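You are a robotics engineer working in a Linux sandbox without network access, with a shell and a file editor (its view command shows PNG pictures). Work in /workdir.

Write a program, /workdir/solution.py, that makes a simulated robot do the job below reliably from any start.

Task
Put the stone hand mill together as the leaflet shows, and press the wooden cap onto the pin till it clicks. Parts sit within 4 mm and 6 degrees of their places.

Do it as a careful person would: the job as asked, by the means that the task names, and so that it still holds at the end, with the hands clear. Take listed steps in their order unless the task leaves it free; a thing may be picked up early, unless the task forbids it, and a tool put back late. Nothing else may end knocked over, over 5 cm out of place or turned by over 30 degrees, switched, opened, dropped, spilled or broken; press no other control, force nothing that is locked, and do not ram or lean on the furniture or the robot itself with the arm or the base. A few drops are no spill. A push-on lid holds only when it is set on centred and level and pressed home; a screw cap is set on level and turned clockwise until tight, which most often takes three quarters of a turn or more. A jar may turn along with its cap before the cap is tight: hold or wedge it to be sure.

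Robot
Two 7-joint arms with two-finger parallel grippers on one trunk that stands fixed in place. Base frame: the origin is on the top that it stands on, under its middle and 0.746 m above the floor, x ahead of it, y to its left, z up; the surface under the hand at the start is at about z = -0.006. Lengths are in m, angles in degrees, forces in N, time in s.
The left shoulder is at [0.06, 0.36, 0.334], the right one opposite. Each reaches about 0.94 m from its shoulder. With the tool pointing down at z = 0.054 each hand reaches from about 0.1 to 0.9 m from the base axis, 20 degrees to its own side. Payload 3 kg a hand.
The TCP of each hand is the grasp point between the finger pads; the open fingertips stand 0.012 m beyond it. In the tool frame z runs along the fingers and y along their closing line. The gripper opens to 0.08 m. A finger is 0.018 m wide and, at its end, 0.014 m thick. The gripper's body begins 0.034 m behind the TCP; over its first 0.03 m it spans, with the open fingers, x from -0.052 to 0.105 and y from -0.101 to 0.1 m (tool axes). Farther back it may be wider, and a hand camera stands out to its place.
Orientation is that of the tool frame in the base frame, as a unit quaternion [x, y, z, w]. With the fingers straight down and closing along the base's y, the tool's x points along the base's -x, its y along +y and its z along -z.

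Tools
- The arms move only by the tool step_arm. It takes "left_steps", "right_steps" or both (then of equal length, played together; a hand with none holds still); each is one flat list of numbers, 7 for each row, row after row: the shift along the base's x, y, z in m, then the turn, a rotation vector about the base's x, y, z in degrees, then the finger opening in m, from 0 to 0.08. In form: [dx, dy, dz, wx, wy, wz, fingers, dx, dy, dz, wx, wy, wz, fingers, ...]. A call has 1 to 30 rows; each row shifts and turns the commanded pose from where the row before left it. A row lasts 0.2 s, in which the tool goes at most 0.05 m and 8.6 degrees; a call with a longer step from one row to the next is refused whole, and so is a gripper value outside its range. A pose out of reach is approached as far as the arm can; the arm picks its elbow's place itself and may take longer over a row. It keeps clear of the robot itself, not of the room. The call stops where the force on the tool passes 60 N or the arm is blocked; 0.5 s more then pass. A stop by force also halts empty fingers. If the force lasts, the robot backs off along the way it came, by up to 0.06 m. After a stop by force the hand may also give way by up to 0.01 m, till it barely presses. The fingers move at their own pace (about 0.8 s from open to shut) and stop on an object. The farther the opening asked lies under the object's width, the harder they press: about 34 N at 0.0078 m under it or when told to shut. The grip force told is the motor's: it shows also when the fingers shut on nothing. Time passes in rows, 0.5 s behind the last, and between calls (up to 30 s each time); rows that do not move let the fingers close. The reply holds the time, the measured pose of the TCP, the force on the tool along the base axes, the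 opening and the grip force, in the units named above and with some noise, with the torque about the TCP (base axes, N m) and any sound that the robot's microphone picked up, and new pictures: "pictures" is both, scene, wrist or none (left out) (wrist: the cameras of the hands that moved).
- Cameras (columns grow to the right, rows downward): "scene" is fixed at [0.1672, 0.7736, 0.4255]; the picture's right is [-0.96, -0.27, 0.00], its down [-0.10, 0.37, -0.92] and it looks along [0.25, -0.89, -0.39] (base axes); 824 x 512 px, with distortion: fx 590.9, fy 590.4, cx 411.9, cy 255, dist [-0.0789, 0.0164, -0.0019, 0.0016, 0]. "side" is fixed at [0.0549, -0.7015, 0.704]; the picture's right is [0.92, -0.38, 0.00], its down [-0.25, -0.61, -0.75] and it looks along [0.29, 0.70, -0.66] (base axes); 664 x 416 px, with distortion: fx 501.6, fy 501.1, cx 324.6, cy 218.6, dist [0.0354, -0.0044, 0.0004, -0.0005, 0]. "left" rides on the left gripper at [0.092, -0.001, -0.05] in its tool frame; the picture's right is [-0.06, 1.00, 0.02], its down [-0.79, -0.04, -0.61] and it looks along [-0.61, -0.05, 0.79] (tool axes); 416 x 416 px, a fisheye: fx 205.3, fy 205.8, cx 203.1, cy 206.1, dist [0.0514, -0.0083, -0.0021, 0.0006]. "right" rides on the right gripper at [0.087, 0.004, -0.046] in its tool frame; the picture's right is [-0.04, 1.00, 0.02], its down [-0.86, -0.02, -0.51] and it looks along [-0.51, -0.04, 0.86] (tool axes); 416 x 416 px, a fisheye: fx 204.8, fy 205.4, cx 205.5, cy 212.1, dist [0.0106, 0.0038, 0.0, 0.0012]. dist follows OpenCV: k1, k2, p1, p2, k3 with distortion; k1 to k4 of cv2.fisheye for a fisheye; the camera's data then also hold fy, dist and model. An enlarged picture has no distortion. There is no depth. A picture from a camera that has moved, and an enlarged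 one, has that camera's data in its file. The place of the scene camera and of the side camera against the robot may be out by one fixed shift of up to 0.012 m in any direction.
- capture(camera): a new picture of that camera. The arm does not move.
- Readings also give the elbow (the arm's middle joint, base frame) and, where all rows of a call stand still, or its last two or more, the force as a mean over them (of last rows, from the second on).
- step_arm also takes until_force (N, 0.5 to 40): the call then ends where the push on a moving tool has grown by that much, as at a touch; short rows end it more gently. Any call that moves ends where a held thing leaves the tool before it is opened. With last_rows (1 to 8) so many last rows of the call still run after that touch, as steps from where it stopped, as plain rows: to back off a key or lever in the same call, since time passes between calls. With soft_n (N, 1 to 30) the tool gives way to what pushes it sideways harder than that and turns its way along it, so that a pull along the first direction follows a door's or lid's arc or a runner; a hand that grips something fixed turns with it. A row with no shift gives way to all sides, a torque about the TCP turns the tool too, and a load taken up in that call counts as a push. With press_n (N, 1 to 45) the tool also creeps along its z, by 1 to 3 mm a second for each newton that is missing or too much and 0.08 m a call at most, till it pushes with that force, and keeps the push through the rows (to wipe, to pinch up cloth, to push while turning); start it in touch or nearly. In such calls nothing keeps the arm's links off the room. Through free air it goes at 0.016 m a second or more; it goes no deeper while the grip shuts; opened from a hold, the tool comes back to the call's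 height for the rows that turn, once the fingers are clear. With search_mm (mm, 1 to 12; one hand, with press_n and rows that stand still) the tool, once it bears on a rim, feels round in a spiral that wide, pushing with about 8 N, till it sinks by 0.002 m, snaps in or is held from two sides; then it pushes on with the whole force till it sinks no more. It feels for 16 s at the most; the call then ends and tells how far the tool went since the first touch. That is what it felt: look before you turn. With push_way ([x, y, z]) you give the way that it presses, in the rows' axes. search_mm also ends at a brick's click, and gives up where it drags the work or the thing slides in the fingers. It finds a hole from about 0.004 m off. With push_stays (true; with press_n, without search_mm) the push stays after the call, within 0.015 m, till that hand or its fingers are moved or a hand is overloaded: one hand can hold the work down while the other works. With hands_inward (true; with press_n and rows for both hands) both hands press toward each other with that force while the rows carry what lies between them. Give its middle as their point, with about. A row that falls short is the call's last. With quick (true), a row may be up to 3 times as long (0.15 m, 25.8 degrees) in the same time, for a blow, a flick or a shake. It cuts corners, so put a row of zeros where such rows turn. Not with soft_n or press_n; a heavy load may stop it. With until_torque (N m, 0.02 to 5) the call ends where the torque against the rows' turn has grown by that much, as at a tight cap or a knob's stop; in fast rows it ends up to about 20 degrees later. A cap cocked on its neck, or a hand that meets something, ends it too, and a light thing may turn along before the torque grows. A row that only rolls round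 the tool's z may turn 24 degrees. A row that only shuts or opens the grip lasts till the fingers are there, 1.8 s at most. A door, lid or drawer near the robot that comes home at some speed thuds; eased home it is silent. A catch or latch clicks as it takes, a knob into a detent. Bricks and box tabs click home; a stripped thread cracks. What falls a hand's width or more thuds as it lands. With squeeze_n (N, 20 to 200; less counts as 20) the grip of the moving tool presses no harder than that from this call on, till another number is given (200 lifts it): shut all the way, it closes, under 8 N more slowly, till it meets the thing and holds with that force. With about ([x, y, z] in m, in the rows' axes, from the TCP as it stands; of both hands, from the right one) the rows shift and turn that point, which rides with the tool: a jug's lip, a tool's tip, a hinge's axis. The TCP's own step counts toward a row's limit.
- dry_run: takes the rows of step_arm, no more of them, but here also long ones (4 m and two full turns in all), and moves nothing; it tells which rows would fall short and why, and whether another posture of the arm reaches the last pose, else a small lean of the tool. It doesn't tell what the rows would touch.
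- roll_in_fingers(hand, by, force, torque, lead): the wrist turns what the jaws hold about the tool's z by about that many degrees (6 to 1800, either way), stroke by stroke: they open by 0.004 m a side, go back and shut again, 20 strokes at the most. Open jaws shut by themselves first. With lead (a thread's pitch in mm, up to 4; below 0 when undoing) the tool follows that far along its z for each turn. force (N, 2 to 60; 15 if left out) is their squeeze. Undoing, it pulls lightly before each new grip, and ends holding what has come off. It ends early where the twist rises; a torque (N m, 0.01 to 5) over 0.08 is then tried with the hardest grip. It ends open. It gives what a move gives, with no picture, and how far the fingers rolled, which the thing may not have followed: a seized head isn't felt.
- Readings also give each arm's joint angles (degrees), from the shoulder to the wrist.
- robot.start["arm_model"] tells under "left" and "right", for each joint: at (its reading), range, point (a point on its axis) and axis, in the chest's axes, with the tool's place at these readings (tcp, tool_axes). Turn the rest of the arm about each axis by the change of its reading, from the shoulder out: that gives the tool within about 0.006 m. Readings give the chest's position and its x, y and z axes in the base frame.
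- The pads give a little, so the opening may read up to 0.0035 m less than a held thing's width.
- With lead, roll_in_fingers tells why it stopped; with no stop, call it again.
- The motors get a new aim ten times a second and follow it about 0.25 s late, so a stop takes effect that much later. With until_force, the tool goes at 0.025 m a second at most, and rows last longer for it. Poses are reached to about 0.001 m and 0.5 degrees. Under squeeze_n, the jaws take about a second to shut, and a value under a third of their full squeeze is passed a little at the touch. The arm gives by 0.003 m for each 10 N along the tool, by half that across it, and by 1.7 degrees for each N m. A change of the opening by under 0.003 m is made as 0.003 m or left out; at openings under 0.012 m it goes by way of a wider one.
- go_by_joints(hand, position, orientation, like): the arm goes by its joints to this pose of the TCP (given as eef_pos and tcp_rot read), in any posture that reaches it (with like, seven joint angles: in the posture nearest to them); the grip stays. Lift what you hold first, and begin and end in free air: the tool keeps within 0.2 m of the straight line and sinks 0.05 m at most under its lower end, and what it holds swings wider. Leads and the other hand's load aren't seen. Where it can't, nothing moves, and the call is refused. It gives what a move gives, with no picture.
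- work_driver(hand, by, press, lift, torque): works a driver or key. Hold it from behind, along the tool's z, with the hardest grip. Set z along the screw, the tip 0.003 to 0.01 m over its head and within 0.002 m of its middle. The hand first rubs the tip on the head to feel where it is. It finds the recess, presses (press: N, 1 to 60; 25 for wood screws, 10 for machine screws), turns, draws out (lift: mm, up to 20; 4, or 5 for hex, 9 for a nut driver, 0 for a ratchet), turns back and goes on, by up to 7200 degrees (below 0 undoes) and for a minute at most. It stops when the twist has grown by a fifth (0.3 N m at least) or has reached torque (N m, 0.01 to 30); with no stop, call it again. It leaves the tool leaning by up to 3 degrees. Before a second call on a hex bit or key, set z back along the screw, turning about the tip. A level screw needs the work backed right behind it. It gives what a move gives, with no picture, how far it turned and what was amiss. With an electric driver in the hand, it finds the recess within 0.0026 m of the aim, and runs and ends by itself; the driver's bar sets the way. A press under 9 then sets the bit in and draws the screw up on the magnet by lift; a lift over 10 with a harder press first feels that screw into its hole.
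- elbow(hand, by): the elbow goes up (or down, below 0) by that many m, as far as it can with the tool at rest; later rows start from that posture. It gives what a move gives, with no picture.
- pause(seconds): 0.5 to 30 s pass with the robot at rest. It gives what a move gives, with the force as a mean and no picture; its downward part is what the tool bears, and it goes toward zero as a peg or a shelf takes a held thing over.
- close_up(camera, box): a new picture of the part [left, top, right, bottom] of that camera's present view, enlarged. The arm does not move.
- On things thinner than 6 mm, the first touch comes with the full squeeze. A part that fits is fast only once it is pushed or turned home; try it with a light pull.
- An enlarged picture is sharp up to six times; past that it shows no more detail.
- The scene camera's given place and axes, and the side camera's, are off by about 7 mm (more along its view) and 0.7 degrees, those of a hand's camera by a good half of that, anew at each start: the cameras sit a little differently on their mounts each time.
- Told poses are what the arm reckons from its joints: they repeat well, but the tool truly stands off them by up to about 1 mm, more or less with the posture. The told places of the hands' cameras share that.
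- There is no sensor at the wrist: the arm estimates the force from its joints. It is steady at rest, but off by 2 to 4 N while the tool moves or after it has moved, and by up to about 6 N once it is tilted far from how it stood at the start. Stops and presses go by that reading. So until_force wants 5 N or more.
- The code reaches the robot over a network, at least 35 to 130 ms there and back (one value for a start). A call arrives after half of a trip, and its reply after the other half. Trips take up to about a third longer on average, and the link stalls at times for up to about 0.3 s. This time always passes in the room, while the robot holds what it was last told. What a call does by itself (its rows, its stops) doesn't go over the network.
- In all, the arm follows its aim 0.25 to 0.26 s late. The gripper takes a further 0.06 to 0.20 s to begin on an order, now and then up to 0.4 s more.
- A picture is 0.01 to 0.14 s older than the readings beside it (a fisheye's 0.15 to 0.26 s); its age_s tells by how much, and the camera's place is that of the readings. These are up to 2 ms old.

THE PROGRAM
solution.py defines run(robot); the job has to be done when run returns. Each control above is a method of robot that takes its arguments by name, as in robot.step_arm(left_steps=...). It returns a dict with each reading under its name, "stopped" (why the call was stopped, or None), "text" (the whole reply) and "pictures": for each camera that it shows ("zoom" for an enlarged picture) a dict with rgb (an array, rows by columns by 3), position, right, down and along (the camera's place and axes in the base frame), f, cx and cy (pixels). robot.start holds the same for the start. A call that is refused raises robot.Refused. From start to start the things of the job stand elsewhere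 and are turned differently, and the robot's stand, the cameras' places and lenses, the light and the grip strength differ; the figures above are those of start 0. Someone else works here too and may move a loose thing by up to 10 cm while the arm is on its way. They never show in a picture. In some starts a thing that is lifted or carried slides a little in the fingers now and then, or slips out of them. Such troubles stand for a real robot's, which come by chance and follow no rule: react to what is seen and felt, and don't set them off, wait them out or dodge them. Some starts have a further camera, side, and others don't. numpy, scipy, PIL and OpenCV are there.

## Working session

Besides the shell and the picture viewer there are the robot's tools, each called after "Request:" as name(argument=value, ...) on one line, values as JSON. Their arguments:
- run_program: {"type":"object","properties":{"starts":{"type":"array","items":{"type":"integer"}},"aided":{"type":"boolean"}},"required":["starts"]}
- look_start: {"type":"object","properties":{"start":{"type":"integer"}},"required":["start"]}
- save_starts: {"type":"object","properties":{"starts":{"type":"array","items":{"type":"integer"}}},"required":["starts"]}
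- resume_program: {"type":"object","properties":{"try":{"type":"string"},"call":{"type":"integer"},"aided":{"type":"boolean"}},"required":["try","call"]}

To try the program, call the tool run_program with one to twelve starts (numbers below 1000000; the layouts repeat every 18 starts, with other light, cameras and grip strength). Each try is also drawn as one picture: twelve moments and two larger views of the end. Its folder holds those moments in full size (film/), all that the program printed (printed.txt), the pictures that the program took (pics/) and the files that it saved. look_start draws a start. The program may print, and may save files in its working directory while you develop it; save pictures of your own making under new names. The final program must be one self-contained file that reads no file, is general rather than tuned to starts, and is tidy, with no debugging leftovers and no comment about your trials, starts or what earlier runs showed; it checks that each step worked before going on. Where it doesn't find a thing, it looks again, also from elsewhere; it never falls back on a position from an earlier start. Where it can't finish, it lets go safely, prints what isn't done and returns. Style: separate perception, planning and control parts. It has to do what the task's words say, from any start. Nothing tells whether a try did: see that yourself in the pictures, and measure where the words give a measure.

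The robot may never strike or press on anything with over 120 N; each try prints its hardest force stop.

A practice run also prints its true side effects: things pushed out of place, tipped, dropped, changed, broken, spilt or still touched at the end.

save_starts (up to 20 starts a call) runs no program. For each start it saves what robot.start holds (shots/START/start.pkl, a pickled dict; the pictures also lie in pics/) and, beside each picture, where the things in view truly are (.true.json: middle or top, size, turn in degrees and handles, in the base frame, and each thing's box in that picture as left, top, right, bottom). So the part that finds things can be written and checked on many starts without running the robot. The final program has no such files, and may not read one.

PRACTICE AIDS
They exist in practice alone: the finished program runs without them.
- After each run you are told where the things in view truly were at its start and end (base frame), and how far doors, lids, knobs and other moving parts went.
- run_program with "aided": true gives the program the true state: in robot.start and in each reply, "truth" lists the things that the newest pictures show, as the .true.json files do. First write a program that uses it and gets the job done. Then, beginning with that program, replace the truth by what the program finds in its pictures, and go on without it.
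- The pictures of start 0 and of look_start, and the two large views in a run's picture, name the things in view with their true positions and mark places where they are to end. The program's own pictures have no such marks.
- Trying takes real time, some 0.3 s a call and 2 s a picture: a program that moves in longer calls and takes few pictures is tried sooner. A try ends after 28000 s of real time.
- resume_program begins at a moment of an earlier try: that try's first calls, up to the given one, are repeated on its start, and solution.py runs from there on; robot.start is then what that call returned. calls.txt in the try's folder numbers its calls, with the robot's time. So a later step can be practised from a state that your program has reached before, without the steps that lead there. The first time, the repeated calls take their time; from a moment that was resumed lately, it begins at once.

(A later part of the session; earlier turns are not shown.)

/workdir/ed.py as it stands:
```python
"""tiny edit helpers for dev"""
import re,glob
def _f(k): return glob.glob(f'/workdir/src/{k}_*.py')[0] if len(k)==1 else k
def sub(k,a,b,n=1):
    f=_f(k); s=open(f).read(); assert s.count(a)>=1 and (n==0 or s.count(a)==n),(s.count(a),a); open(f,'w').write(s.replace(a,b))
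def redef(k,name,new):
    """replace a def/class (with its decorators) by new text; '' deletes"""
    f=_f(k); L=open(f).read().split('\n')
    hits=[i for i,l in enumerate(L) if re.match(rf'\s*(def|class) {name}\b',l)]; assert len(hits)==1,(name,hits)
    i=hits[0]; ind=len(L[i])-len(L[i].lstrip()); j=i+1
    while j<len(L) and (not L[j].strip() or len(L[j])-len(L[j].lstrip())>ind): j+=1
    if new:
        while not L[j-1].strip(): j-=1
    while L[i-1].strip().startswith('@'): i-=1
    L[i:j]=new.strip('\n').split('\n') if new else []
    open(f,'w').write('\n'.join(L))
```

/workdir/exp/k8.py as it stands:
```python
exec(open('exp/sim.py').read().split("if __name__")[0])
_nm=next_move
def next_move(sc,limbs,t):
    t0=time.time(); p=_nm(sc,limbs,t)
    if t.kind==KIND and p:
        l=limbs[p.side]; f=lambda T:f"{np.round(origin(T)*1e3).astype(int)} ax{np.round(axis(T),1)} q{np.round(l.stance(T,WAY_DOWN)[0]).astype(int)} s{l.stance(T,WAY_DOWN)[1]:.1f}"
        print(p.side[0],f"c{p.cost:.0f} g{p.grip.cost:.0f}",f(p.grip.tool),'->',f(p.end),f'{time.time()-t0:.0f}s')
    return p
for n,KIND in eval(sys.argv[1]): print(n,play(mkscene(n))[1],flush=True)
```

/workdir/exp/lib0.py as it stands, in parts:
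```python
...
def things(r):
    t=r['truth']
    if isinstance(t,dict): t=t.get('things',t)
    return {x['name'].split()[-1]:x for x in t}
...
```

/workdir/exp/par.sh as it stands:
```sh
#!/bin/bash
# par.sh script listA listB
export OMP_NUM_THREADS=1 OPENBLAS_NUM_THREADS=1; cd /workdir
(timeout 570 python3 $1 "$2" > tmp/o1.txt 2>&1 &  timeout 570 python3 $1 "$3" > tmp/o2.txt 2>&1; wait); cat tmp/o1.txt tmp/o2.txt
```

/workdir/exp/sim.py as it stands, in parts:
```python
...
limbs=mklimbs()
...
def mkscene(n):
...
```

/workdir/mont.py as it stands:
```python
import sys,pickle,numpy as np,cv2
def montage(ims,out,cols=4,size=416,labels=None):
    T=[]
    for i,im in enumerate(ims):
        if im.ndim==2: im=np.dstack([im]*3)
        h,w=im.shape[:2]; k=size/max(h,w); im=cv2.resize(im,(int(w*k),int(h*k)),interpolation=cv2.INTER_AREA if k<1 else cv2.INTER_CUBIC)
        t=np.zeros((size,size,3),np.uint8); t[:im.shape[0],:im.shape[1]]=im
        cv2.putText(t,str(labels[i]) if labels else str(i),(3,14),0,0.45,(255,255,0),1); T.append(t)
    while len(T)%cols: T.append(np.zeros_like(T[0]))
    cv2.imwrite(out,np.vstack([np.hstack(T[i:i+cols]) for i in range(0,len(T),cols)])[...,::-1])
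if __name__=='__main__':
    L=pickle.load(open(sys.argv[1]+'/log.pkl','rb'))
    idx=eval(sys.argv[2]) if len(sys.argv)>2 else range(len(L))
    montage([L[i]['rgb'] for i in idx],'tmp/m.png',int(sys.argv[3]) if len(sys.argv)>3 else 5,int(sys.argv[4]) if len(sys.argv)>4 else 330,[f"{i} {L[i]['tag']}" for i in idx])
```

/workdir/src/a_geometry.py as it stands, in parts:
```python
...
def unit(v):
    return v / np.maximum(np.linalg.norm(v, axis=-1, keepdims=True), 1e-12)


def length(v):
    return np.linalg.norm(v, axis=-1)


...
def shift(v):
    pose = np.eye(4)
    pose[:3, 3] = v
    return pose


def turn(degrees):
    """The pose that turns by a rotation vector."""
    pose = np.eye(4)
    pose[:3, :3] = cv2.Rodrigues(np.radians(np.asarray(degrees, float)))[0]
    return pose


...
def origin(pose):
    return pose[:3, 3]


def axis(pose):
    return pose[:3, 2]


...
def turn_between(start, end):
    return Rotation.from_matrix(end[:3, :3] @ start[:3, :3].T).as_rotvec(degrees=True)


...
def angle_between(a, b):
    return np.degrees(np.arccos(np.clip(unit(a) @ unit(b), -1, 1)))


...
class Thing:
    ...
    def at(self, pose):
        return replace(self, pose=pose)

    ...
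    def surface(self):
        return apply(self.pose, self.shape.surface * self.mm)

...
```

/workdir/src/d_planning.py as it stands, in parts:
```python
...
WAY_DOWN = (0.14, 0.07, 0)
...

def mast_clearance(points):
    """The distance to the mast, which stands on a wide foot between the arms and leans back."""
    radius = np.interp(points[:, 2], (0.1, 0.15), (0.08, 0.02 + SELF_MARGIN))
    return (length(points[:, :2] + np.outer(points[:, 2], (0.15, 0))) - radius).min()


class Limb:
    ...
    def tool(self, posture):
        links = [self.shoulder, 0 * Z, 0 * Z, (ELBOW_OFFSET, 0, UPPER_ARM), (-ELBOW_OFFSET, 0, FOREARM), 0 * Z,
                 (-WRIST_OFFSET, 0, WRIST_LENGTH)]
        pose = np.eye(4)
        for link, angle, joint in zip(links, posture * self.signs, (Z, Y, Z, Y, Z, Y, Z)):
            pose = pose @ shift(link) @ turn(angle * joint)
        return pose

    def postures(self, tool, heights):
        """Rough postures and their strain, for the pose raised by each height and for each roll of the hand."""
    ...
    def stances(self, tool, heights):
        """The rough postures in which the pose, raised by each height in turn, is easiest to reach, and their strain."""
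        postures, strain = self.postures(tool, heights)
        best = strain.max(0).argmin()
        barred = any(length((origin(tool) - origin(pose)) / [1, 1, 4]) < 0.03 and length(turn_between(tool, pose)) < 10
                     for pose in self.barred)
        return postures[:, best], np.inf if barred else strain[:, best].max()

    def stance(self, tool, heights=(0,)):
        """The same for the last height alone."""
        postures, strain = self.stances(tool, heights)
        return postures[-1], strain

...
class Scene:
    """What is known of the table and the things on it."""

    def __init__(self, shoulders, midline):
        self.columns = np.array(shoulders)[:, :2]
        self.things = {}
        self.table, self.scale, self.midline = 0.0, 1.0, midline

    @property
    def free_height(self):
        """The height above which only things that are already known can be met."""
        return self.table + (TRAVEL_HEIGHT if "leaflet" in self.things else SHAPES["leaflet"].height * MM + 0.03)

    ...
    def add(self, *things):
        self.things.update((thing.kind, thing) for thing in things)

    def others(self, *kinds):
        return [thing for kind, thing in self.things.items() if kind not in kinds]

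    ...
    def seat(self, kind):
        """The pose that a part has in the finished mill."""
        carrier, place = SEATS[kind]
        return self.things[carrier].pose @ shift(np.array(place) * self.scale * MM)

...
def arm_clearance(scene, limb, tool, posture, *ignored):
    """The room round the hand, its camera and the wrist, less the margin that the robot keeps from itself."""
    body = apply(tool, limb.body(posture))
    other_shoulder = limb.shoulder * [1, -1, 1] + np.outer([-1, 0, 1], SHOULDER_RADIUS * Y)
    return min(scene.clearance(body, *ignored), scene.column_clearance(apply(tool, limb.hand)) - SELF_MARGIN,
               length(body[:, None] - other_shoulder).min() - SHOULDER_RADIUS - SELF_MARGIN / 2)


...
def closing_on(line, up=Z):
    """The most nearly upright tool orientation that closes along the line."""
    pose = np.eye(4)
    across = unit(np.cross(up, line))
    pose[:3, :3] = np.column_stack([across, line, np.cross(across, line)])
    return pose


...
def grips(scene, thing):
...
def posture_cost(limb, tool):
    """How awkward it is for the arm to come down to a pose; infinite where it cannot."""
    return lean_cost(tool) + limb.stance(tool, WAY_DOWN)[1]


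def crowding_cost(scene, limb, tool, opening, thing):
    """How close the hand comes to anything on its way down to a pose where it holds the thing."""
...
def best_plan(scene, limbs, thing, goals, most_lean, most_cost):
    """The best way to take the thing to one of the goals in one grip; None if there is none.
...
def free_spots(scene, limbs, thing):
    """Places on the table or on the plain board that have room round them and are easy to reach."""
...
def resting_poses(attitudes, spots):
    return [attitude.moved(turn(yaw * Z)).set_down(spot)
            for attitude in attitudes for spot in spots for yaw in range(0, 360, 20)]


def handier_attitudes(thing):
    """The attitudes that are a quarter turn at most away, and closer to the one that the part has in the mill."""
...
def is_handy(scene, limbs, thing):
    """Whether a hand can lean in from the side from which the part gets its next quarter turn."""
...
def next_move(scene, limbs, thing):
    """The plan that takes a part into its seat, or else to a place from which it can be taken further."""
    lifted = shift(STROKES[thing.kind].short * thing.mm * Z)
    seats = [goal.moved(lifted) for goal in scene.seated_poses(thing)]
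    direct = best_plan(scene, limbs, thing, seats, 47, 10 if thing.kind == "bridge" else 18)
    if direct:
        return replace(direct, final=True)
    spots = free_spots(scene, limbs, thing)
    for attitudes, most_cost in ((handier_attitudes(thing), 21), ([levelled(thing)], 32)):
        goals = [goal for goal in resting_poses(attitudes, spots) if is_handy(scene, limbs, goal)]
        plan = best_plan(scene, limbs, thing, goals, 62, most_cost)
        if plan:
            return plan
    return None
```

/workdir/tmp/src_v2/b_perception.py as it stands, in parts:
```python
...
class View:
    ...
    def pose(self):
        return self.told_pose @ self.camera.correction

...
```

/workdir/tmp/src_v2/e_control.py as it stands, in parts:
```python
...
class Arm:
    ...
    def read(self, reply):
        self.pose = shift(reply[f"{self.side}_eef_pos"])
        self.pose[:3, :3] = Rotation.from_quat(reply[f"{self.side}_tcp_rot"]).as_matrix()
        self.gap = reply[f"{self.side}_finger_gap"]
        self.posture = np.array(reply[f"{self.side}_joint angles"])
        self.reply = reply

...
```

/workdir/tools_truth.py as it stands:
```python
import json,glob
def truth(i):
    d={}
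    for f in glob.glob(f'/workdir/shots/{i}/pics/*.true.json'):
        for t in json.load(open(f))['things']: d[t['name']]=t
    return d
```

```bash
cd /workdir && cat > exp/k10.py <<'EOF'
exec(open('exp/sim.py').read().split("if __name__")[0])
sc=mkscene(24)
for k in ('pin','stone'): sc.add(sc.things[k].at(sc.seat(k)))
for i in range(2):
    p=next_move(sc,limbs,sc.things['bridge']); sc.add(p.goal)
t=sc.things['bridge']; print(t.middle,t.pose[:3,:3].round(2),is_handy(sc,limbs,t))
spots=free_spots(sc,limbs,t); print(np.round(np.array(spots)*1e3))
goals=resting_poses(handier_attitudes(t),spots)
t0=time.time(); p=best_plan(sc,limbs,t,goals,62,40); print(p and (p.side,p.cost,p.grip.cost),time.time()-t0)
for side,l in limbs.items():
    R=[]
    for g in grips(sc,t):
        if g.cost<1.5 and angle_between(axis(g.tool),-Z)>30:
            R.append((tuple(axis(g.tool).round(1)),tuple(g.tool[:3,0].round(1)),round(posture_cost(l,g.tool)),round(float(min(crowding_cost(sc,l,g.tool,g.opening,t),99)))) if posture_cost(l,g.tool)<np.inf else (tuple(axis(g.tool).round(1)),tuple(g.tool[:3,0].round(1)),99,99))
    D={}
    for a,b,c,d in R: D[a,b]=min(D.get((a,b),(999,999)),(c,d),key=sum)
    for k,v in D.items(): print(side,np.array(k).ravel(),v)
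EOF
python3 exp/k10.py
```

```text
[0.31   0.1519 0.0415] [[ 0.    0.96  0.28]
 [ 0.    0.28 -0.96]
 [-1.    0.   -0.  ]] True
[[ 160.  -78.   -7.]
 [ 160.   -1.   -7.]
 [ 160. -155.   -7.]
 [ 310.  152.    3.]
 [ 235. -155.   -7.]
 [ 435.  280.   -7.]
 [ 385. -461.   -7.]
 [ 435.  203.   -7.]]
None 23.642311096191406
right [ 0.2 -0.8 -0.6 -0.2  0.6 -0.8] (99, 99)
right [ 0.2 -0.7 -0.7 -0.2  0.7 -0.7] (99, 99)
right [ 0.2 -0.5 -0.8 -0.2  0.8 -0.5] (99, 99)
right [-0.2  0.5 -0.8 -0.2  0.8  0.5] (99, 99)
right [-0.2  0.7 -0.7 -0.2  0.7  0.7] (99, 99)
right [-0.2  0.8 -0.6 -0.2  0.6  0.8] (99, 99)
right [-0.2  0.8 -0.6  0.2 -0.6 -0.8] (99, 99)
right [-0.2  0.7 -0.7  0.2 -0.7 -0.7] (99, 99)
right [-0.2  0.5 -0.8  0.2 -0.8 -0.5] (99, 99)
right [ 0.2 -0.5 -0.8  0.2 -0.8  0.5] (3, 0)
right [ 0.2 -0.7 -0.7  0.2 -0.7  0.7] (5, 0)
right [ 0.2 -0.8 -0.6  0.2 -0.6  0.8] (8, 99)
right [-0.8 -0.2 -0.6  0.6  0.2 -0.8] (9, 99)
right [-0.7 -0.2 -0.7  0.7  0.2 -0.7] (7, 0)
right [-0.5 -0.2 -0.8  0.8  0.2 -0.5] (4, 0)
right [ 0.5  0.2 -0.8  0.8  0.2  0.5] (99, 99)
right [ 0.7  0.2 -0.7  0.7  0.2  0.7] (99, 99)
right [ 0.8  0.2 -0.6  0.6  0.2  0.8] (99, 99)
right [ 0.8  0.2 -0.6 -0.6 -0.2 -0.8] (99, 99)
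right [ 0.7  0.2 -0.7 -0.7 -0.2 -0.7] (99, 99)
right [ 0.5  0.2 -0.8 -0.8 -0.2 -0.5] (99, 99)
right [-0.5 -0.2 -0.8 -0.8 -0.2  0.5] (3, 0)
right [-0.7 -0.2 -0.7 -0.7 -0.2  0.7] (5, 0)
right [-0.8 -0.2 -0.6 -0.6 -0.2  0.8] (8, 0)
left [ 0.2 -0.8 -0.6 -0.2  0.6 -0.8] (99, 99)
left [ 0.2 -0.7 -0.7 -0.2  0.7 -0.7] (99, 99)
left [ 0.2 -0.5 -0.8 -0.2  0.8 -0.5] (99, 99)
left [-0.2  0.5 -0.8 -0.2  0.8  0.5] (3, 0)
left [-0.2  0.7 -0.7 -0.2  0.7  0.7] (4, 0)
left [-0.2  0.8 -0.6 -0.2  0.6  0.8] (7, 0)
left [-0.2  0.8 -0.6  0.2 -0.6 -0.8] (8, 99)
left [-0.2  0.7 -0.7  0.2 -0.7 -0.7] (6, 99)
left [-0.2  0.5 -0.8  0.2 -0.8 -0.5] (4, 99)
left [ 0.2 -0.5 -0.8  0.2 -0.8  0.5] (99, 99)
left [ 0.2 -0.7 -0.7  0.2 -0.7  0.7] (99, 99)
left [ 0.2 -0.8 -0.6  0.2 -0.6  0.8] (99, 99)
left [-0.8 -0.2 -0.6  0.6  0.2 -0.8] (8, 99)
left [-0.7 -0.2 -0.7  0.7  0.2 -0.7] (6, 0)
left [-0.5 -0.2 -0.8  0.8  0.2 -0.5] (4, 0)
left [ 0.5  0.2 -0.8  0.8  0.2  0.5] (99, 99)
left [ 0.7  0.2 -0.7  0.7  0.2  0.7] (99, 99)
left [ 0.8  0.2 -0.6  0.6  0.2  0.8] (99, 99)
left [ 0.8  0.2 -0.6 -0.6 -0.2 -0.8] (99, 99)
left [ 0.7  0.2 -0.7 -0.7 -0.2 -0.7] (99, 99)
left [ 0.5  0.2 -0.8 -0.8 -0.2 -0.5] (99, 99)
left [-0.5 -0.2 -0.8 -0.8 -0.2  0.5] (3, 0)
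left [-0.7 -0.2 -0.7 -0.7 -0.2  0.7] (5, 0)
left [-0.8 -0.2 -0.6 -0.6 -0.2  0.8] (7, 0)
```

```bash
cd /workdir && cat > /tmp/p.py <<'EOF'
exec(open('ed.py').read())
redef('d','is_handy','''def is_handy(scene, limbs, thing):
    """Whether a hand can lean in from the side from which the part gets its next quarter turn.

    The hand's camera is underneath at one end of that turn, and has room there only beside a tall part."""
    camera_side = 1 if np.ptp(thing.surface()[:, 2]) > 0.055 else -1
    for attitude, limb in itertools.product(handier_attitudes(thing), limbs.values()):
        rotation = turn_between(thing.pose, attitude.pose)
        if length(rotation) < 45:
            return True
        tool = shift(thing.middle + 0.025 * Z) @ turn(-rotation / 2) @ closing_on(camera_side * unit(rotation))
        posture, strain = limb.stance(tool, WAY_DOWN)
        if (strain + limb.stance(tool @ turn(180 * Z), WAY_DOWN)[1] < 7
                and arm_clearance(scene, limb, tool, posture, thing.kind) > 0.012):
            return True
    return False
''')
EOF
python3 /tmp/p.py; exp/par.sh exp/k8.py "[(24,'bridge'),(23,'bridge')]" "[(5,'bridge'),(7,'bridge'),(25,'bridge')]"; ls exp
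```

```text
r c20 g12 [ 248 -419   12] ax[-0.4  0.4 -0.8] q[-24  15   0 167   9  30   7] s2.8 -> [ 177 -129   12] ax[-0.3 -0.5 -0.8] q[ 61  18   0 156   2  38   3] s0.0 11s
r c14 g2 [ 168 -143   14] ax[-0.4 -0.6 -0.7] q[ 61  22   0 151   2  50   3] s0.0 -> [322 151  55] ax[-0.7  0.1 -0.7] q[  52   44    0   99   34   70 -145] s3.1 5s
r c15 g1 [311 160  58] ax[-0.  -0.7 -0.7] q[  69   54    0   77  -12   92 -193] s3.6 -> [ 172 -143   10] ax[-0.5 -0.5 -0.7] q[ 58  24   0 150   9  52   3] s0.1 17s
l c2 g1 [ 160 -155   12] ax[ 0.  0. -1.] q[ 79  32   0 130  -3  18 -53] s0.2 -> [351 -27  82] ax[-0. -0. -1.] q[ 53  17   0 140  -3  23 -65] s0.3 0s
24 pin l1 | sto r0 | bri r20(33>33) r14(44>46) r15(44>46) l2 34s | cap l5(22>22) | han r0
r c1 g0 [ 410 -349   17] ax[ 0.  0. -1.] q[  2  18   0 161   0   0 -89] s0.6 -> [285 256  26] ax[ 0.  0. -1.] q[ 70  45   0 101   0  35 -21] s0.4 6s
l c13 g1 [285 237  26] ax[-0.   0.7 -0.7] q[ 46  18   0 158 -26  42 -17] s1.8 -> [291 249  69] ax[-0.5  0.5 -0.7] q[  34   13    0  151   -8   61 -189] s2.0 3s
l c13 g1 [291 261  56] ax[-0.5 -0.5 -0.7] q[   5   10    0  161   29   45 -161] s2.8 -> [289 252  25] ax[-0.6  0.5 -0.7] q[ 30  22   0 149  -5  55  -5] s0.1 5s
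r c2 g1 [285 256  27] ax[ 0.  0. -1.] q[ 70  44   0 101  -3  35 -69] s0.7 -> [276   0  98] ax[-0. -0. -1.] q[ 59   7   0 153   1  20 -17] s0.0 1s
23 pin l0 | sto r0 | bri r1 l13(44>46) l13(44>46) r2 15s | cap l3(11>11) | han r0
r c1 g0 [ 407 -352   17] ax[ 0.  0. -1.] q[  1  18   0 162  -1   0 -85] s0.7 -> [ 410 -460   17] ax[-0.  0. -1.] q[-17  19   0 159  -3   2 -61] s0.2 6s
r c19 g3 [ 434 -434   17] ax[-0.4 -0.4 -0.8] q[ -2  25   0 142 -26  39 -25] s1.0 -> [284 246  86] ax[ 0.   0.8 -0.5] q[  70   33    0  116  145   32 -153] s5.6 6s
l c14 g1 [294 255  69] ax[-0.7  0.  -0.7] q[  17   12    0  152    9   59 -173] s1.6 -> [293 239  25] ax[-0.3  0.6 -0.7] q[ 38  21   0 150 -17  53  -9] s0.4 9s
r c2 g1 [285 256  27] ax[ 0.  0. -1.] q[ 70  44   0 101  -3  35 -45] s0.5 -> [276   0  98] ax[ 0. -0. -1.] q[ 59   7   0 153   1  20 -17] s0.0 0s
5 pin l0 | sto r0 | bri r1 r19(33>57)[sw10 q18,113,149,23,-172] l14(44>46) r2 22s | cap l3(11>11) | han r0
l c17 g5 [ 348 -118   10] ax[ 0.2  0.7 -0.7] q[ 67  51   0  91 -21  76 -25] s1.1 -> [343 344  60] ax[-0.7  0.3 -0.7] q[   9   18    0  145  -10   63 -185] s1.9 8s
r c12 g1 [332 339  60] ax[ 0.3  0.6 -0.7] q[ 69  53   0 101   2 -18  -1] s1.7 -> [ 247 -176    8] ax[-0.5 -0.5 -0.7] q[ 46  26   0 146  -2  54  -1] s0.0 4s
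l c2 g1 [ 235 -190   11] ax[ 0.  0. -1.] q[ 73  37   0 119   2  24 -61] s0.2 -> [263  66  86] ax[-0. -0. -1.] q[ 56   3   0 163   2  14 -81] s0.4 0s
7 pin l0 | sto r3 | bri l17(44>46) r12(44>46) l2 13s | cap l0 | han l4(22>22)
l c18 g5 [ 347 -119   10] ax[ 0.1  0.7 -0.7] q[ 67  53   0  88 -21  79 -21] s1.3 -> [343 345  60] ax[-0.7  0.2 -0.7] q[   8   18    0  145   -6   63 -185] s1.7 10s
r c12 g1 [332 339  60] ax[ 0.2  0.7 -0.7] q[ 66  53   0 101 -14 -18   7] s1.7 -> [ 250 -180    8] ax[-0.6 -0.4 -0.7] q[ 40  26   0 146   5  54   3] s0.0 4s
l c2 g1 [ 235 -190   11] ax[ 0.  0. -1.] q[ 72  37   0 119  -2  24 -73] s0.3 -> [263  66  86] ax[ 0.  0. -1.] q[ 56   3   0 163   2  14 -81] s0.4 1s
25 pin l0 | sto r3 | bri l18(44>46) r12(44>46) l2 15s | cap l0 | han l4(22>22)
absent.py
aid.py
cal.py
e1.py
e10.py
e11.py
e12.py
e13.py
e14.py
e2.py
e3.py
e4.py
e5.py
e6.py
e7.py
e8.py
e9.py
hook.py
k1.py
k10.py
k2.py
k3.py
k4.py
k5.py
k6.py
k7.py
k8.py
k9.py
lay.py
leaf.py
lib0.py
meas.py
meas2.py
mock.py
off.py
par.sh
pole.py
room.py
shape.py
shape2.py
show.py
sim.py
t1.py
t2.py
t3.py
trace.py
```

```bash
cd /workdir && cat > /tmp/p.py <<'EOF'
exec(open('ed.py').read())
sub('d','''        barred = any(length((origin(tool) - origin(pose)) / [1, 1, 4]) < 0.03 and length(turn_between(tool, pose)) < 10
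                     for pose in self.barred)
        return postures[:, best], np.inf if barred else strain[:, best].max()
''','''        return postures[:, best], np.inf if is_among(tool, self.barred) else strain[:, best].max()
''')
sub('d','''def mast_clearance(''','''def is_among(pose, poses):
    """Whether the pose is much like one of the others."""
    return any(length((origin(pose) - origin(other)) / [1, 1, 4]) < 0.03 and length(turn_between(pose, other)) < 10
               for other in poses)


def mast_clearance(''')
sub('d','''    """What is known of the table and the things on it."""
''','''    """What is known of the table and the things on it.

    dead_ends lists poses of parts from which no hand could take them further."""
''')
sub('d','''        self.things = {}
''','''        self.things, self.dead_ends = {}, []
''')
sub('d','''        goals = [goal for goal in resting_poses(attitudes, spots) if is_handy(scene, limbs, goal)]
        plan = best_plan(scene, limbs, thing, goals, 62, most_cost)
        if plan:
            return plan
''','''        goals = [goal for goal in resting_poses(attitudes, spots)
                 if not is_among(goal.pose, scene.dead_ends) and is_handy(scene, limbs, goal)]
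        plan = best_plan(scene, limbs, thing, goals, 62, most_cost)
        if plan:
            return plan
        scene.dead_ends.append(thing.pose)
''')
EOF
python3 /tmp/p.py; cat exp/off.py exp/hook.py exp/show.py; grep -nE "find_held|insert|choose|!!" runs/027_start28/trace.txt | cut -c1-170 | tail -32
```

```text
import sys,pickle,time,glob; sys.path.insert(0,'/workdir')
exec('\n'.join(open(f).read() for f in sorted(glob.glob('/workdir/src/*.py'))))
from mont import montage
from tools_truth import truth
np.set_printoptions(suppress=True,linewidth=200,precision=4)
def draw(view,things,obs=(),k=2):
    im=view.picture['rgb'].astype(np.float32); im=np.clip(im*(120/np.median(im.mean(2)+1))**0.7,0,255).astype(np.uint8)
    im=cv2.resize(im,None,fx=k,fy=k,interpolation=cv2.INTER_CUBIC)
    for t in things:
        p,_=visible_outline(t,view,[o for o in obs if o is not t])
        for u in view.project(p): cv2.circle(im,tuple(np.round(((u+.5)*k-.5)*8).astype(int)),8,(0,255,0),-1,cv2.LINE_AA,3)
    return im
def desc(t): return 'None' if t is None else f"{t.kind} o={np.round(origin(t.pose)*1e3,1)} mid={np.round(t.middle*1e3,1)} yaw={heading(t.pose[:3,0]):.1f} tilt={t.tilt:.1f} s={t.scale:.4f} score={t.score:.2f}"
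def load(run):
    L=pickle.load(open(f'/workdir/runs/{run}/log.pkl','rb')); cams={}; V=[]
    for z in L:
        key=z['told_mount'].tobytes()
        if key not in cams:
            c=HandCamera.__new__(HandCamera); c.lens=dict(z['lens'],rgb=np.zeros((416,416,3))); c.told_mount=z['told_mount']; c.correction=z['correction']; cams[key]=c
        v=View(z,cams[key],z['gap']); v.tag=z['tag']; V.append(v)
    return V
def tr(i): return {k.split()[-1] if 'board' not in k else k.split()[0]:v for k,v in truth(i%18).items()}


# ---- dev hook ----
import pickle as _pickle, traceback as _tb, time as _time
_LOG = []
TAG = ['']
_vi = View.__init__
def _init(self, picture, camera, gap):
    _vi(self, picture, camera, gap)
    if picture['rgb'] is camera.lens['rgb']: return
    self.index = len(_LOG)
    _LOG.append(dict(picture, gap=gap, cam=camera, tag=TAG[0] or '/'.join(f.name for f in _tb.extract_stack()[-5:-2])))
View.__init__ = _init
_run = run
def run(robot):
    t0 = _time.process_time()
    try:
        _run(robot)
    except Exception as e:
        open('crash.txt', 'w').write(_tb.format_exc()); print('CRASH', repr(e))
    finally:
        for z in _LOG:
            c = z.pop('cam'); z['told_mount'] = c.told_mount; z['correction'] = c.correction
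            z['lens'] = {k: v for k, v in c.lens.items() if k != 'rgb'}
        _pickle.dump(_LOG, open('log.pkl', 'wb'))
        print('pictures', len(_LOG), 'cpu', round(_time.process_time() - t0))
# python3 exp/show.py RUN "[idx]" [cols size]  -> tmp/m.png with the fits drawn
exec(open('exp/off.py').read())
V=load(sys.argv[1]); idx=list(eval(sys.argv[2])); ims=[];lab=[]
for i in idx:
    F=[Thing(*f) for f in V[i].picture.get('fits',[])]
    ims.append(draw(V[i],F,F)); lab.append(f"{i} "+' '.join(f'{t.kind[:4]}{t.score:.2f}/{agreement(t,[V[i]],[o for o in F if o is not t]):.2f}' for t in F))
montage(ims,'tmp/m.png',int(sys.argv[3]) if len(sys.argv)>3 else 3,int(sys.argv[4]) if len(sys.argv)>4 else 500,lab)
104:[267s c171 p43]   find_held pin([ 362.9 -264.6   65. ] y-1 t0.2 q0.79) 1.0s
105:[267s c171 p43] > insert right pin([312.3 -88.5  64.7] y45 t0.0 q0.83)
111:[274s c178 p45]   find_held pin([312.5 -77.  104.5] y45 t0.4 q0.79) 0.1s
127:[301s c200 p51]   choose Plan(left cost 0.0 grip 0.0 lean 0>0 final -> stone([312.3 -88.7  64.9] y-60 t0.0 q0.75)) 0.1s
143:[330s c219 p54]   find_held stone([358.2 150.2  56.2] y-25 t1.4 q0.78) 0.2s
144:[330s c219 p54] > insert left stone([312.3 -88.7  64.9] y-60 t0.0 q0.75)
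150:[336s c226 p56]   find_held stone([315.7 -86.3 128.4] y-60 t0.2 q0.77) 0.2s
167:[364s c243 p59]   choose Plan(right cost 7.2 grip 3.0 lean 22>22 final -> bridge([312.5 -88.5  83.3] y-60 t0.2 q0.82)) 1.4s
182:[392s c261 p62]   find_held bridge([ 315.9 -462.3   35.4] y147 t0.9 q0.81) 0.1s
183:[392s c261 p62] > insert right bridge([312.5 -88.5  79.7] y-60 t0.2 q0.82)
191:[400s c272 p65]   find_held bridge([272.5 -88.5 123.8] y-59 t0.2 q0.87) 0.1s
208:[427s c289 p68]   choose Plan(right cost 1.8 grip 0.8 lean 11>14 final -> cap([311.5 -89.1 100.6] y30 t0.0 q0.82)) 0.8s
221:[454s c306 p71]   find_held cap([ 387.7 -322.3   48. ] y7 t2.1 q0.93) 0.1s
222:[454s c306 p71] > insert right cap([311.5 -89.1 100.6] y30 t0.0 q0.82)
229:[462s c314 p73]   find_held cap([311.5 -89.1 124.8] y30 t6.5 q0.91) 0.1s
262:[518s c359 p85]   choose Plan(left cost 12.7 grip 7.5 lean 22>19 stage -> handle([310.  138.4  19.7] y3 t90.0 q0.71)) 1.8s
268:[536s c364 p85] !! refused it found no way there; nothing moved
279:[556s c378 p88]   find_held handle([ 167.3 -260.9   37.5] y170 t85.6 q0.81) 0.1s
285:[566s c385 p89]   find_held handle([310.  138.5  39.5] y-67 t90.9 q0.82) 0.1s
300:[587s c401 p92]   choose Plan(right cost 11.8 grip 0.6 lean 44>42 final -> handle([356.7 -63.4 104.1] y-150 t0.3 q0.70)) 0.4s
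315:[615s c420 p95]   find_held handle([309.9 139.1  47.9] y90 t85.4 q0.78) 0.1s
316:[615s c420 p95] > insert right handle([356.7 -63.4 103.5] y-150 t0.3 q0.70)
323:[626s c428 p97]   find_held handle([353.  -65.  146.6] y-150 t4.1 q0.69) 1.0s
330:[634s c436 p99]   find_held handle([356.9 -63.3 143.4] y-150 t1.6 q0.70) 0.1s
339:[649s c446 p101]   find_held handle([359.9 -60.9 143.6] y-150 t3.7 q0.67) 0.1s
348:[665s c456 p103]   find_held handle([359.7 -61.8 141.6] y-150 t7.3 q0.67) 0.1s
354:[690s c461 p103] !! the handle does not go into its place
361:[696s c467 p104]   find_held handle([159.1   8.1  64.9] y-129 t3.5 q0.56) 0.7s
386:[736s c500 p112]   choose Plan(left cost 0.1 grip 0.0 lean 0>0 final -> handle([356.1 -61.9 103.9] y-134 t0.3 q0.85)) 0.3s
401:[767s c518 p115]   find_held handle([163.2  14.4  72.9] y-142 t0.8 q0.76) 0.1s
402:[767s c518 p115] > insert left handle([356.1 -61.9 103.4] y-134 t0.3 q0.85)
408:[774s c525 p117]   find_held handle([356.4 -75.2 143.8] y-134 t0.9 q0.74) 0.1s
```

```bash
cd /workdir && python3 exp/show.py 027_start28 "[93,94,95,97,99,103]" 3 500; sed -n 300,354p runs/027_start28/trace.txt | cut -c1-200
```

```text
[587s c401 p92]   choose Plan(right cost 11.8 grip 0.6 lean 44>42 final -> handle([356.7 -63.4 104.1] y-150 t0.3 q0.70)) 0.4s
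[587s c401 p92] > pick right handle([310.5 139.1  17.6] y88 t86.4 q0.70)
[593s c402 p92]     r  ask [0. 0. 0.] err [ 0.4  0.1 -0.3] z 583.6 F [-1.3  0.4 -0.4] gap 39.5  
[594s c403 p92]     l J 6.0s dq 1 [ 24 -19   4 136   1  68  42] ask [137.6  32.7 204.7] err [ 0.3 -0.1 -0. ] z 350.6 F [ 1.1 -1.   0.4] gap 80.0  
[596s c404 p92]     l J 1.7s dq 1 [ 13 -27  -3 109  -1  98  10] ask [  2.1 139.3 233.3] err [-0.1  0.1  0.1] z 584.0 F [ 0.4 -0.3  0.2] gap 80.0  
[598s c405 p92]     r J 5.2s dq 1 [32  9  3 94 -8 98 -9] ask [  74.1  282.5 -179.4] err [-0.8  1.2 -0.9] z 403.5 F [-1.9  0.7  0.8] gap 39.5  
[600s c406 p92]     r J 2.0s dq 1 [ 68  47   4  78 -17  98 -16] ask [-204.5  246.6 -268.3] err [-0.6  0.1 -0.6] z 135.2 F [-1.8  1.4  0.9] gap 39.5  
[602s c407 p92]     r  ask [  0.2  -0.  -75.9] err [ 0.3 -0.3  0.1] z 59.8 F [-0.6  3.2  1.5] gap 39.5  
[602s c410 p93]   track handle([310.2 139.5  17.6] y88 t86.4 q0.70) 0.2s
[605s c411 p93]     r  ask [-0.3  0.5 -0. ] err [0.1 0.5 0.4] z 60.1 F [-0.9  2.9  1. ] gap 39.5  
[610s c412 p93]     r {'until_force': 8} ask [ -0.1  -0.2 -34.9] err [0.2 0.4 0.1] z 25.0 F [-2.   2.1 -0.4] gap 39.5  
[610s c414 p94]   track handle([310.4 139.2  17.6] y88 t86.4 q0.64) 0.2s
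[612s c415 p94]     r  ask [0. 0. 0.] err [0.2 0.1 0.2] z 25.1 F [-2.   2.1 -0.3] gap 25.7  
[614s c416 p94]     r  ask [0. 0. 8.] err [-0.2 -0.3 -0.7] z 32.3 F [-1.4  1.7 -2.7] gap 25.7  
[615s c417 p94]     r  ask [ 0.  0. 22.] err [-0.1  0.1  0.2] z 55.0 F [-1.   1.7 -2. ] gap 25.7  
[615s c420 p95]   find_held handle([309.9 139.1  47.9] y90 t85.4 q0.78) 0.1s
[615s c420 p95] > insert right handle([356.7 -63.4 103.5] y-150 t0.3 q0.70)
[619s c421 p95]     r  ask [ 0.  -0.1 85.7] err [-0.2  0.4 -0.5] z 140.1 F [-1.5  1.9 -1.1] gap 25.7  
[622s c422 p95]     r J 2.6s dq 3 [ 52  30   5  99  -6  93 -94] ask [  47.8 -114.5   34.7] err [-0.3  0.4 -0. ] z 175.1 F [-2.5  3.6  0.3] gap 25.7  
[624s c423 p95]     r J 2.8s dq 2 [  41   14    1  120    8   87 -172] ask [   3.6 -116.7   24.5] err [-0.5 -0.2 -0. ] z 199.6 F [-0.9  0.8  1.4] gap 25.7  
[626s c424 p95]     r  ask [  0.2   0.1 -24.7] err [-0.1  0.3 -0.1] z 174.9 F [-2.3  1.3  1.1] gap 25.7  
[626s c424 p95] > sight right handle
[626s c426 p96]   track stone([313.  -88.2  65.6] y-60 t0.3 q0.65) 0.4s
[626s c428 p97]   find_held handle([353.  -65.  146.6] y-150 t4.1 q0.69) 1.0s
[631s c429 p97]     r  ask [  6.    3.7 -15.5] err [ 0.1  0.2 -0. ] z 159.4 F [-2.6  0.2  1.2] gap 25.7  
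[632s c430 p97]     r {'until_force': 8} ask [ -0.   -0.1 -27.6] err [ 0.9  0.6 25.1] z 156.9 F [-1.3  0.8  1.2] gap 25.7  stopped in row 5 (right hand): force
[633s c431 p97]     r  ask [0.  0.  7.5] err [-1.2 -0.9  0.3] z 164.7 F [-2.3  0.  -0.7] gap 25.7  
[634s c432 p97]     r  ask [-0.5 -0.2  6.9] err [ 0.1 -0.6  0.1] z 171.5 F [-2.5 -0.6 -1.1] gap 25.7  
[634s c432 p97] > sight right handle
[634s c434 p98]   track stone([313.9 -88.   65.6] y-60 t0.3 q0.58) 0.4s
[634s c436 p99]   find_held handle([356.9 -63.3 143.4] y-150 t1.6 q0.70) 0.1s
[638s c437 p99]     r  ask [  0.5   0.7 -11.5] err [-0.4 -0.  -0.6] z 159.4 F [-3.3  0.3  0.6] gap 25.7  
[641s c438 p99]     r {'until_force': 8} ask [  0.2   0.  -27.4] err [-0.6 -0.2  9.9] z 142.3 F [-2.4  0.3  2.2] gap 25.7  stopped in row 14 (right hand): force
[646s c439 p99]     r {'press_n': 8, 'search_mm': 4} ask [0. 0. 0.] err [-1.6 -1.7 -6.2] z 136.1 F [-2.8  1.   3.4] gap 25.7  the right tool went since the first touch: [-0.0019, -0.0017, -0.0062] sto
[647s c440 p99]     r {'until_force': 6} ask [ 0.   0.  -3.7] err [ 0.  -0.1  3.7] z 136.1 F [-2.7  1.   3. ] gap 25.7  stopped in row 3 (right hand): force
[648s c441 p99]     r  ask [ 0.   0.  28.9] err [-0.3 -0.1 -0.1] z 164.9 F [-2.   0.1  0. ] gap 25.7  
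[649s c442 p99]     r  ask [2.4 2.1 7. ] err [0.4 0.2 0. ] z 172.0 F [-2.5  0.3 -0.4] gap 25.7  
[649s c442 p99] > sight right handle
[649s c444 p100]   track stone([313.8 -88.   65.6] y-60 t0.3 q0.60) 0.4s
[649s c446 p101]   find_held handle([359.9 -60.9 143.6] y-150 t3.7 q0.67) 0.1s
[653s c447 p101]     r  ask [  0.1  -0.1 -12.5] err [ 0.6  0.7 -0.2] z 159.3 F [-2.7  1.2  1.6] gap 25.7  
[655s c448 p101]     r {'until_force': 8} ask [ -0.2  -0.3 -27.6] err [ 0.4  0.6 24.7] z 156.6 F [-1.   0.9  1.7] gap 25.7  stopped in row 6 (right hand): force
[661s c449 p101]     r {'press_n': 8, 'search_mm': 4} ask [0. 0. 0.] err [ -1.9   0.8 -15.7] z 140.9 F [-2.5 -1.1  2.6] gap 26.0  the right tool went since the first touch: [-0.0022, 0.0008, -0.0154] 
[662s c450 p101]     r {'until_force': 6} ask [ 0.  0. -9.] err [0. 0. 9.] z 140.9 F [-2.8 -1.1  3.2] gap 26.0  stopped in row 3 (right hand): force
[664s c451 p101]     r  ask [ 0.   0.  23.6] err [ 0.2 -0.6  0.4] z 164.9 F [-2.6 -0.2  0.3] gap 26.0  
[665s c452 p101]     r  ask [ 1.4 -1.2  6.8] err [-0.1  0.  -0.4] z 171.1 F [-2.9  0.9  0.4] gap 26.0  
[665s c452 p101] > sight right handle
[665s c454 p102]   track stone([313.8 -87.7  65.6] y-59 t0.3 q0.56) 0.4s
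[665s c456 p103]   find_held handle([359.7 -61.8 141.6] y-150 t7.3 q0.67) 0.1s
[669s c457 p103]     r  ask [-5.  -1.5 -9.3] err [0.4 0.1 0.4] z 162.4 F [-2.5  0.6  1.8] gap 26.0  
[670s c458 p103]     r {'until_force': 8} ask [ -0.1  -0.  -27.8] err [ 0.9  0.5 23.4] z 157.8 F [-3.2  0.4  2.3] gap 26.0  stopped in row 6 (right hand): force
[688s c459 p103]     r {'press_n': 8, 'search_mm': 4} ask [0. 0. 0.] err [ 0.1  0.  -1.4] z 156.4 F [-3.   0.8  7.6] gap 26.0  the right tool went since the first touch: [0.0006, -0.0001, -0.0016]
[688s c460 p103]     r {'until_force': 6} ask [  0.   0. -22.] err [ 0.4 -0.1 22.1] z 156.5 F [-2.6  0.5  2.1] gap 26.0  stopped in row 2 (right hand): force
[690s c461 p103]     r  ask [ 0.   0.  10.5] err [ 0.3 -1.   0.2] z 167.2 F [-2.3  0.1 -0.2] gap 26.0  
[690s c461 p103] !! the handle does not go into its place
```

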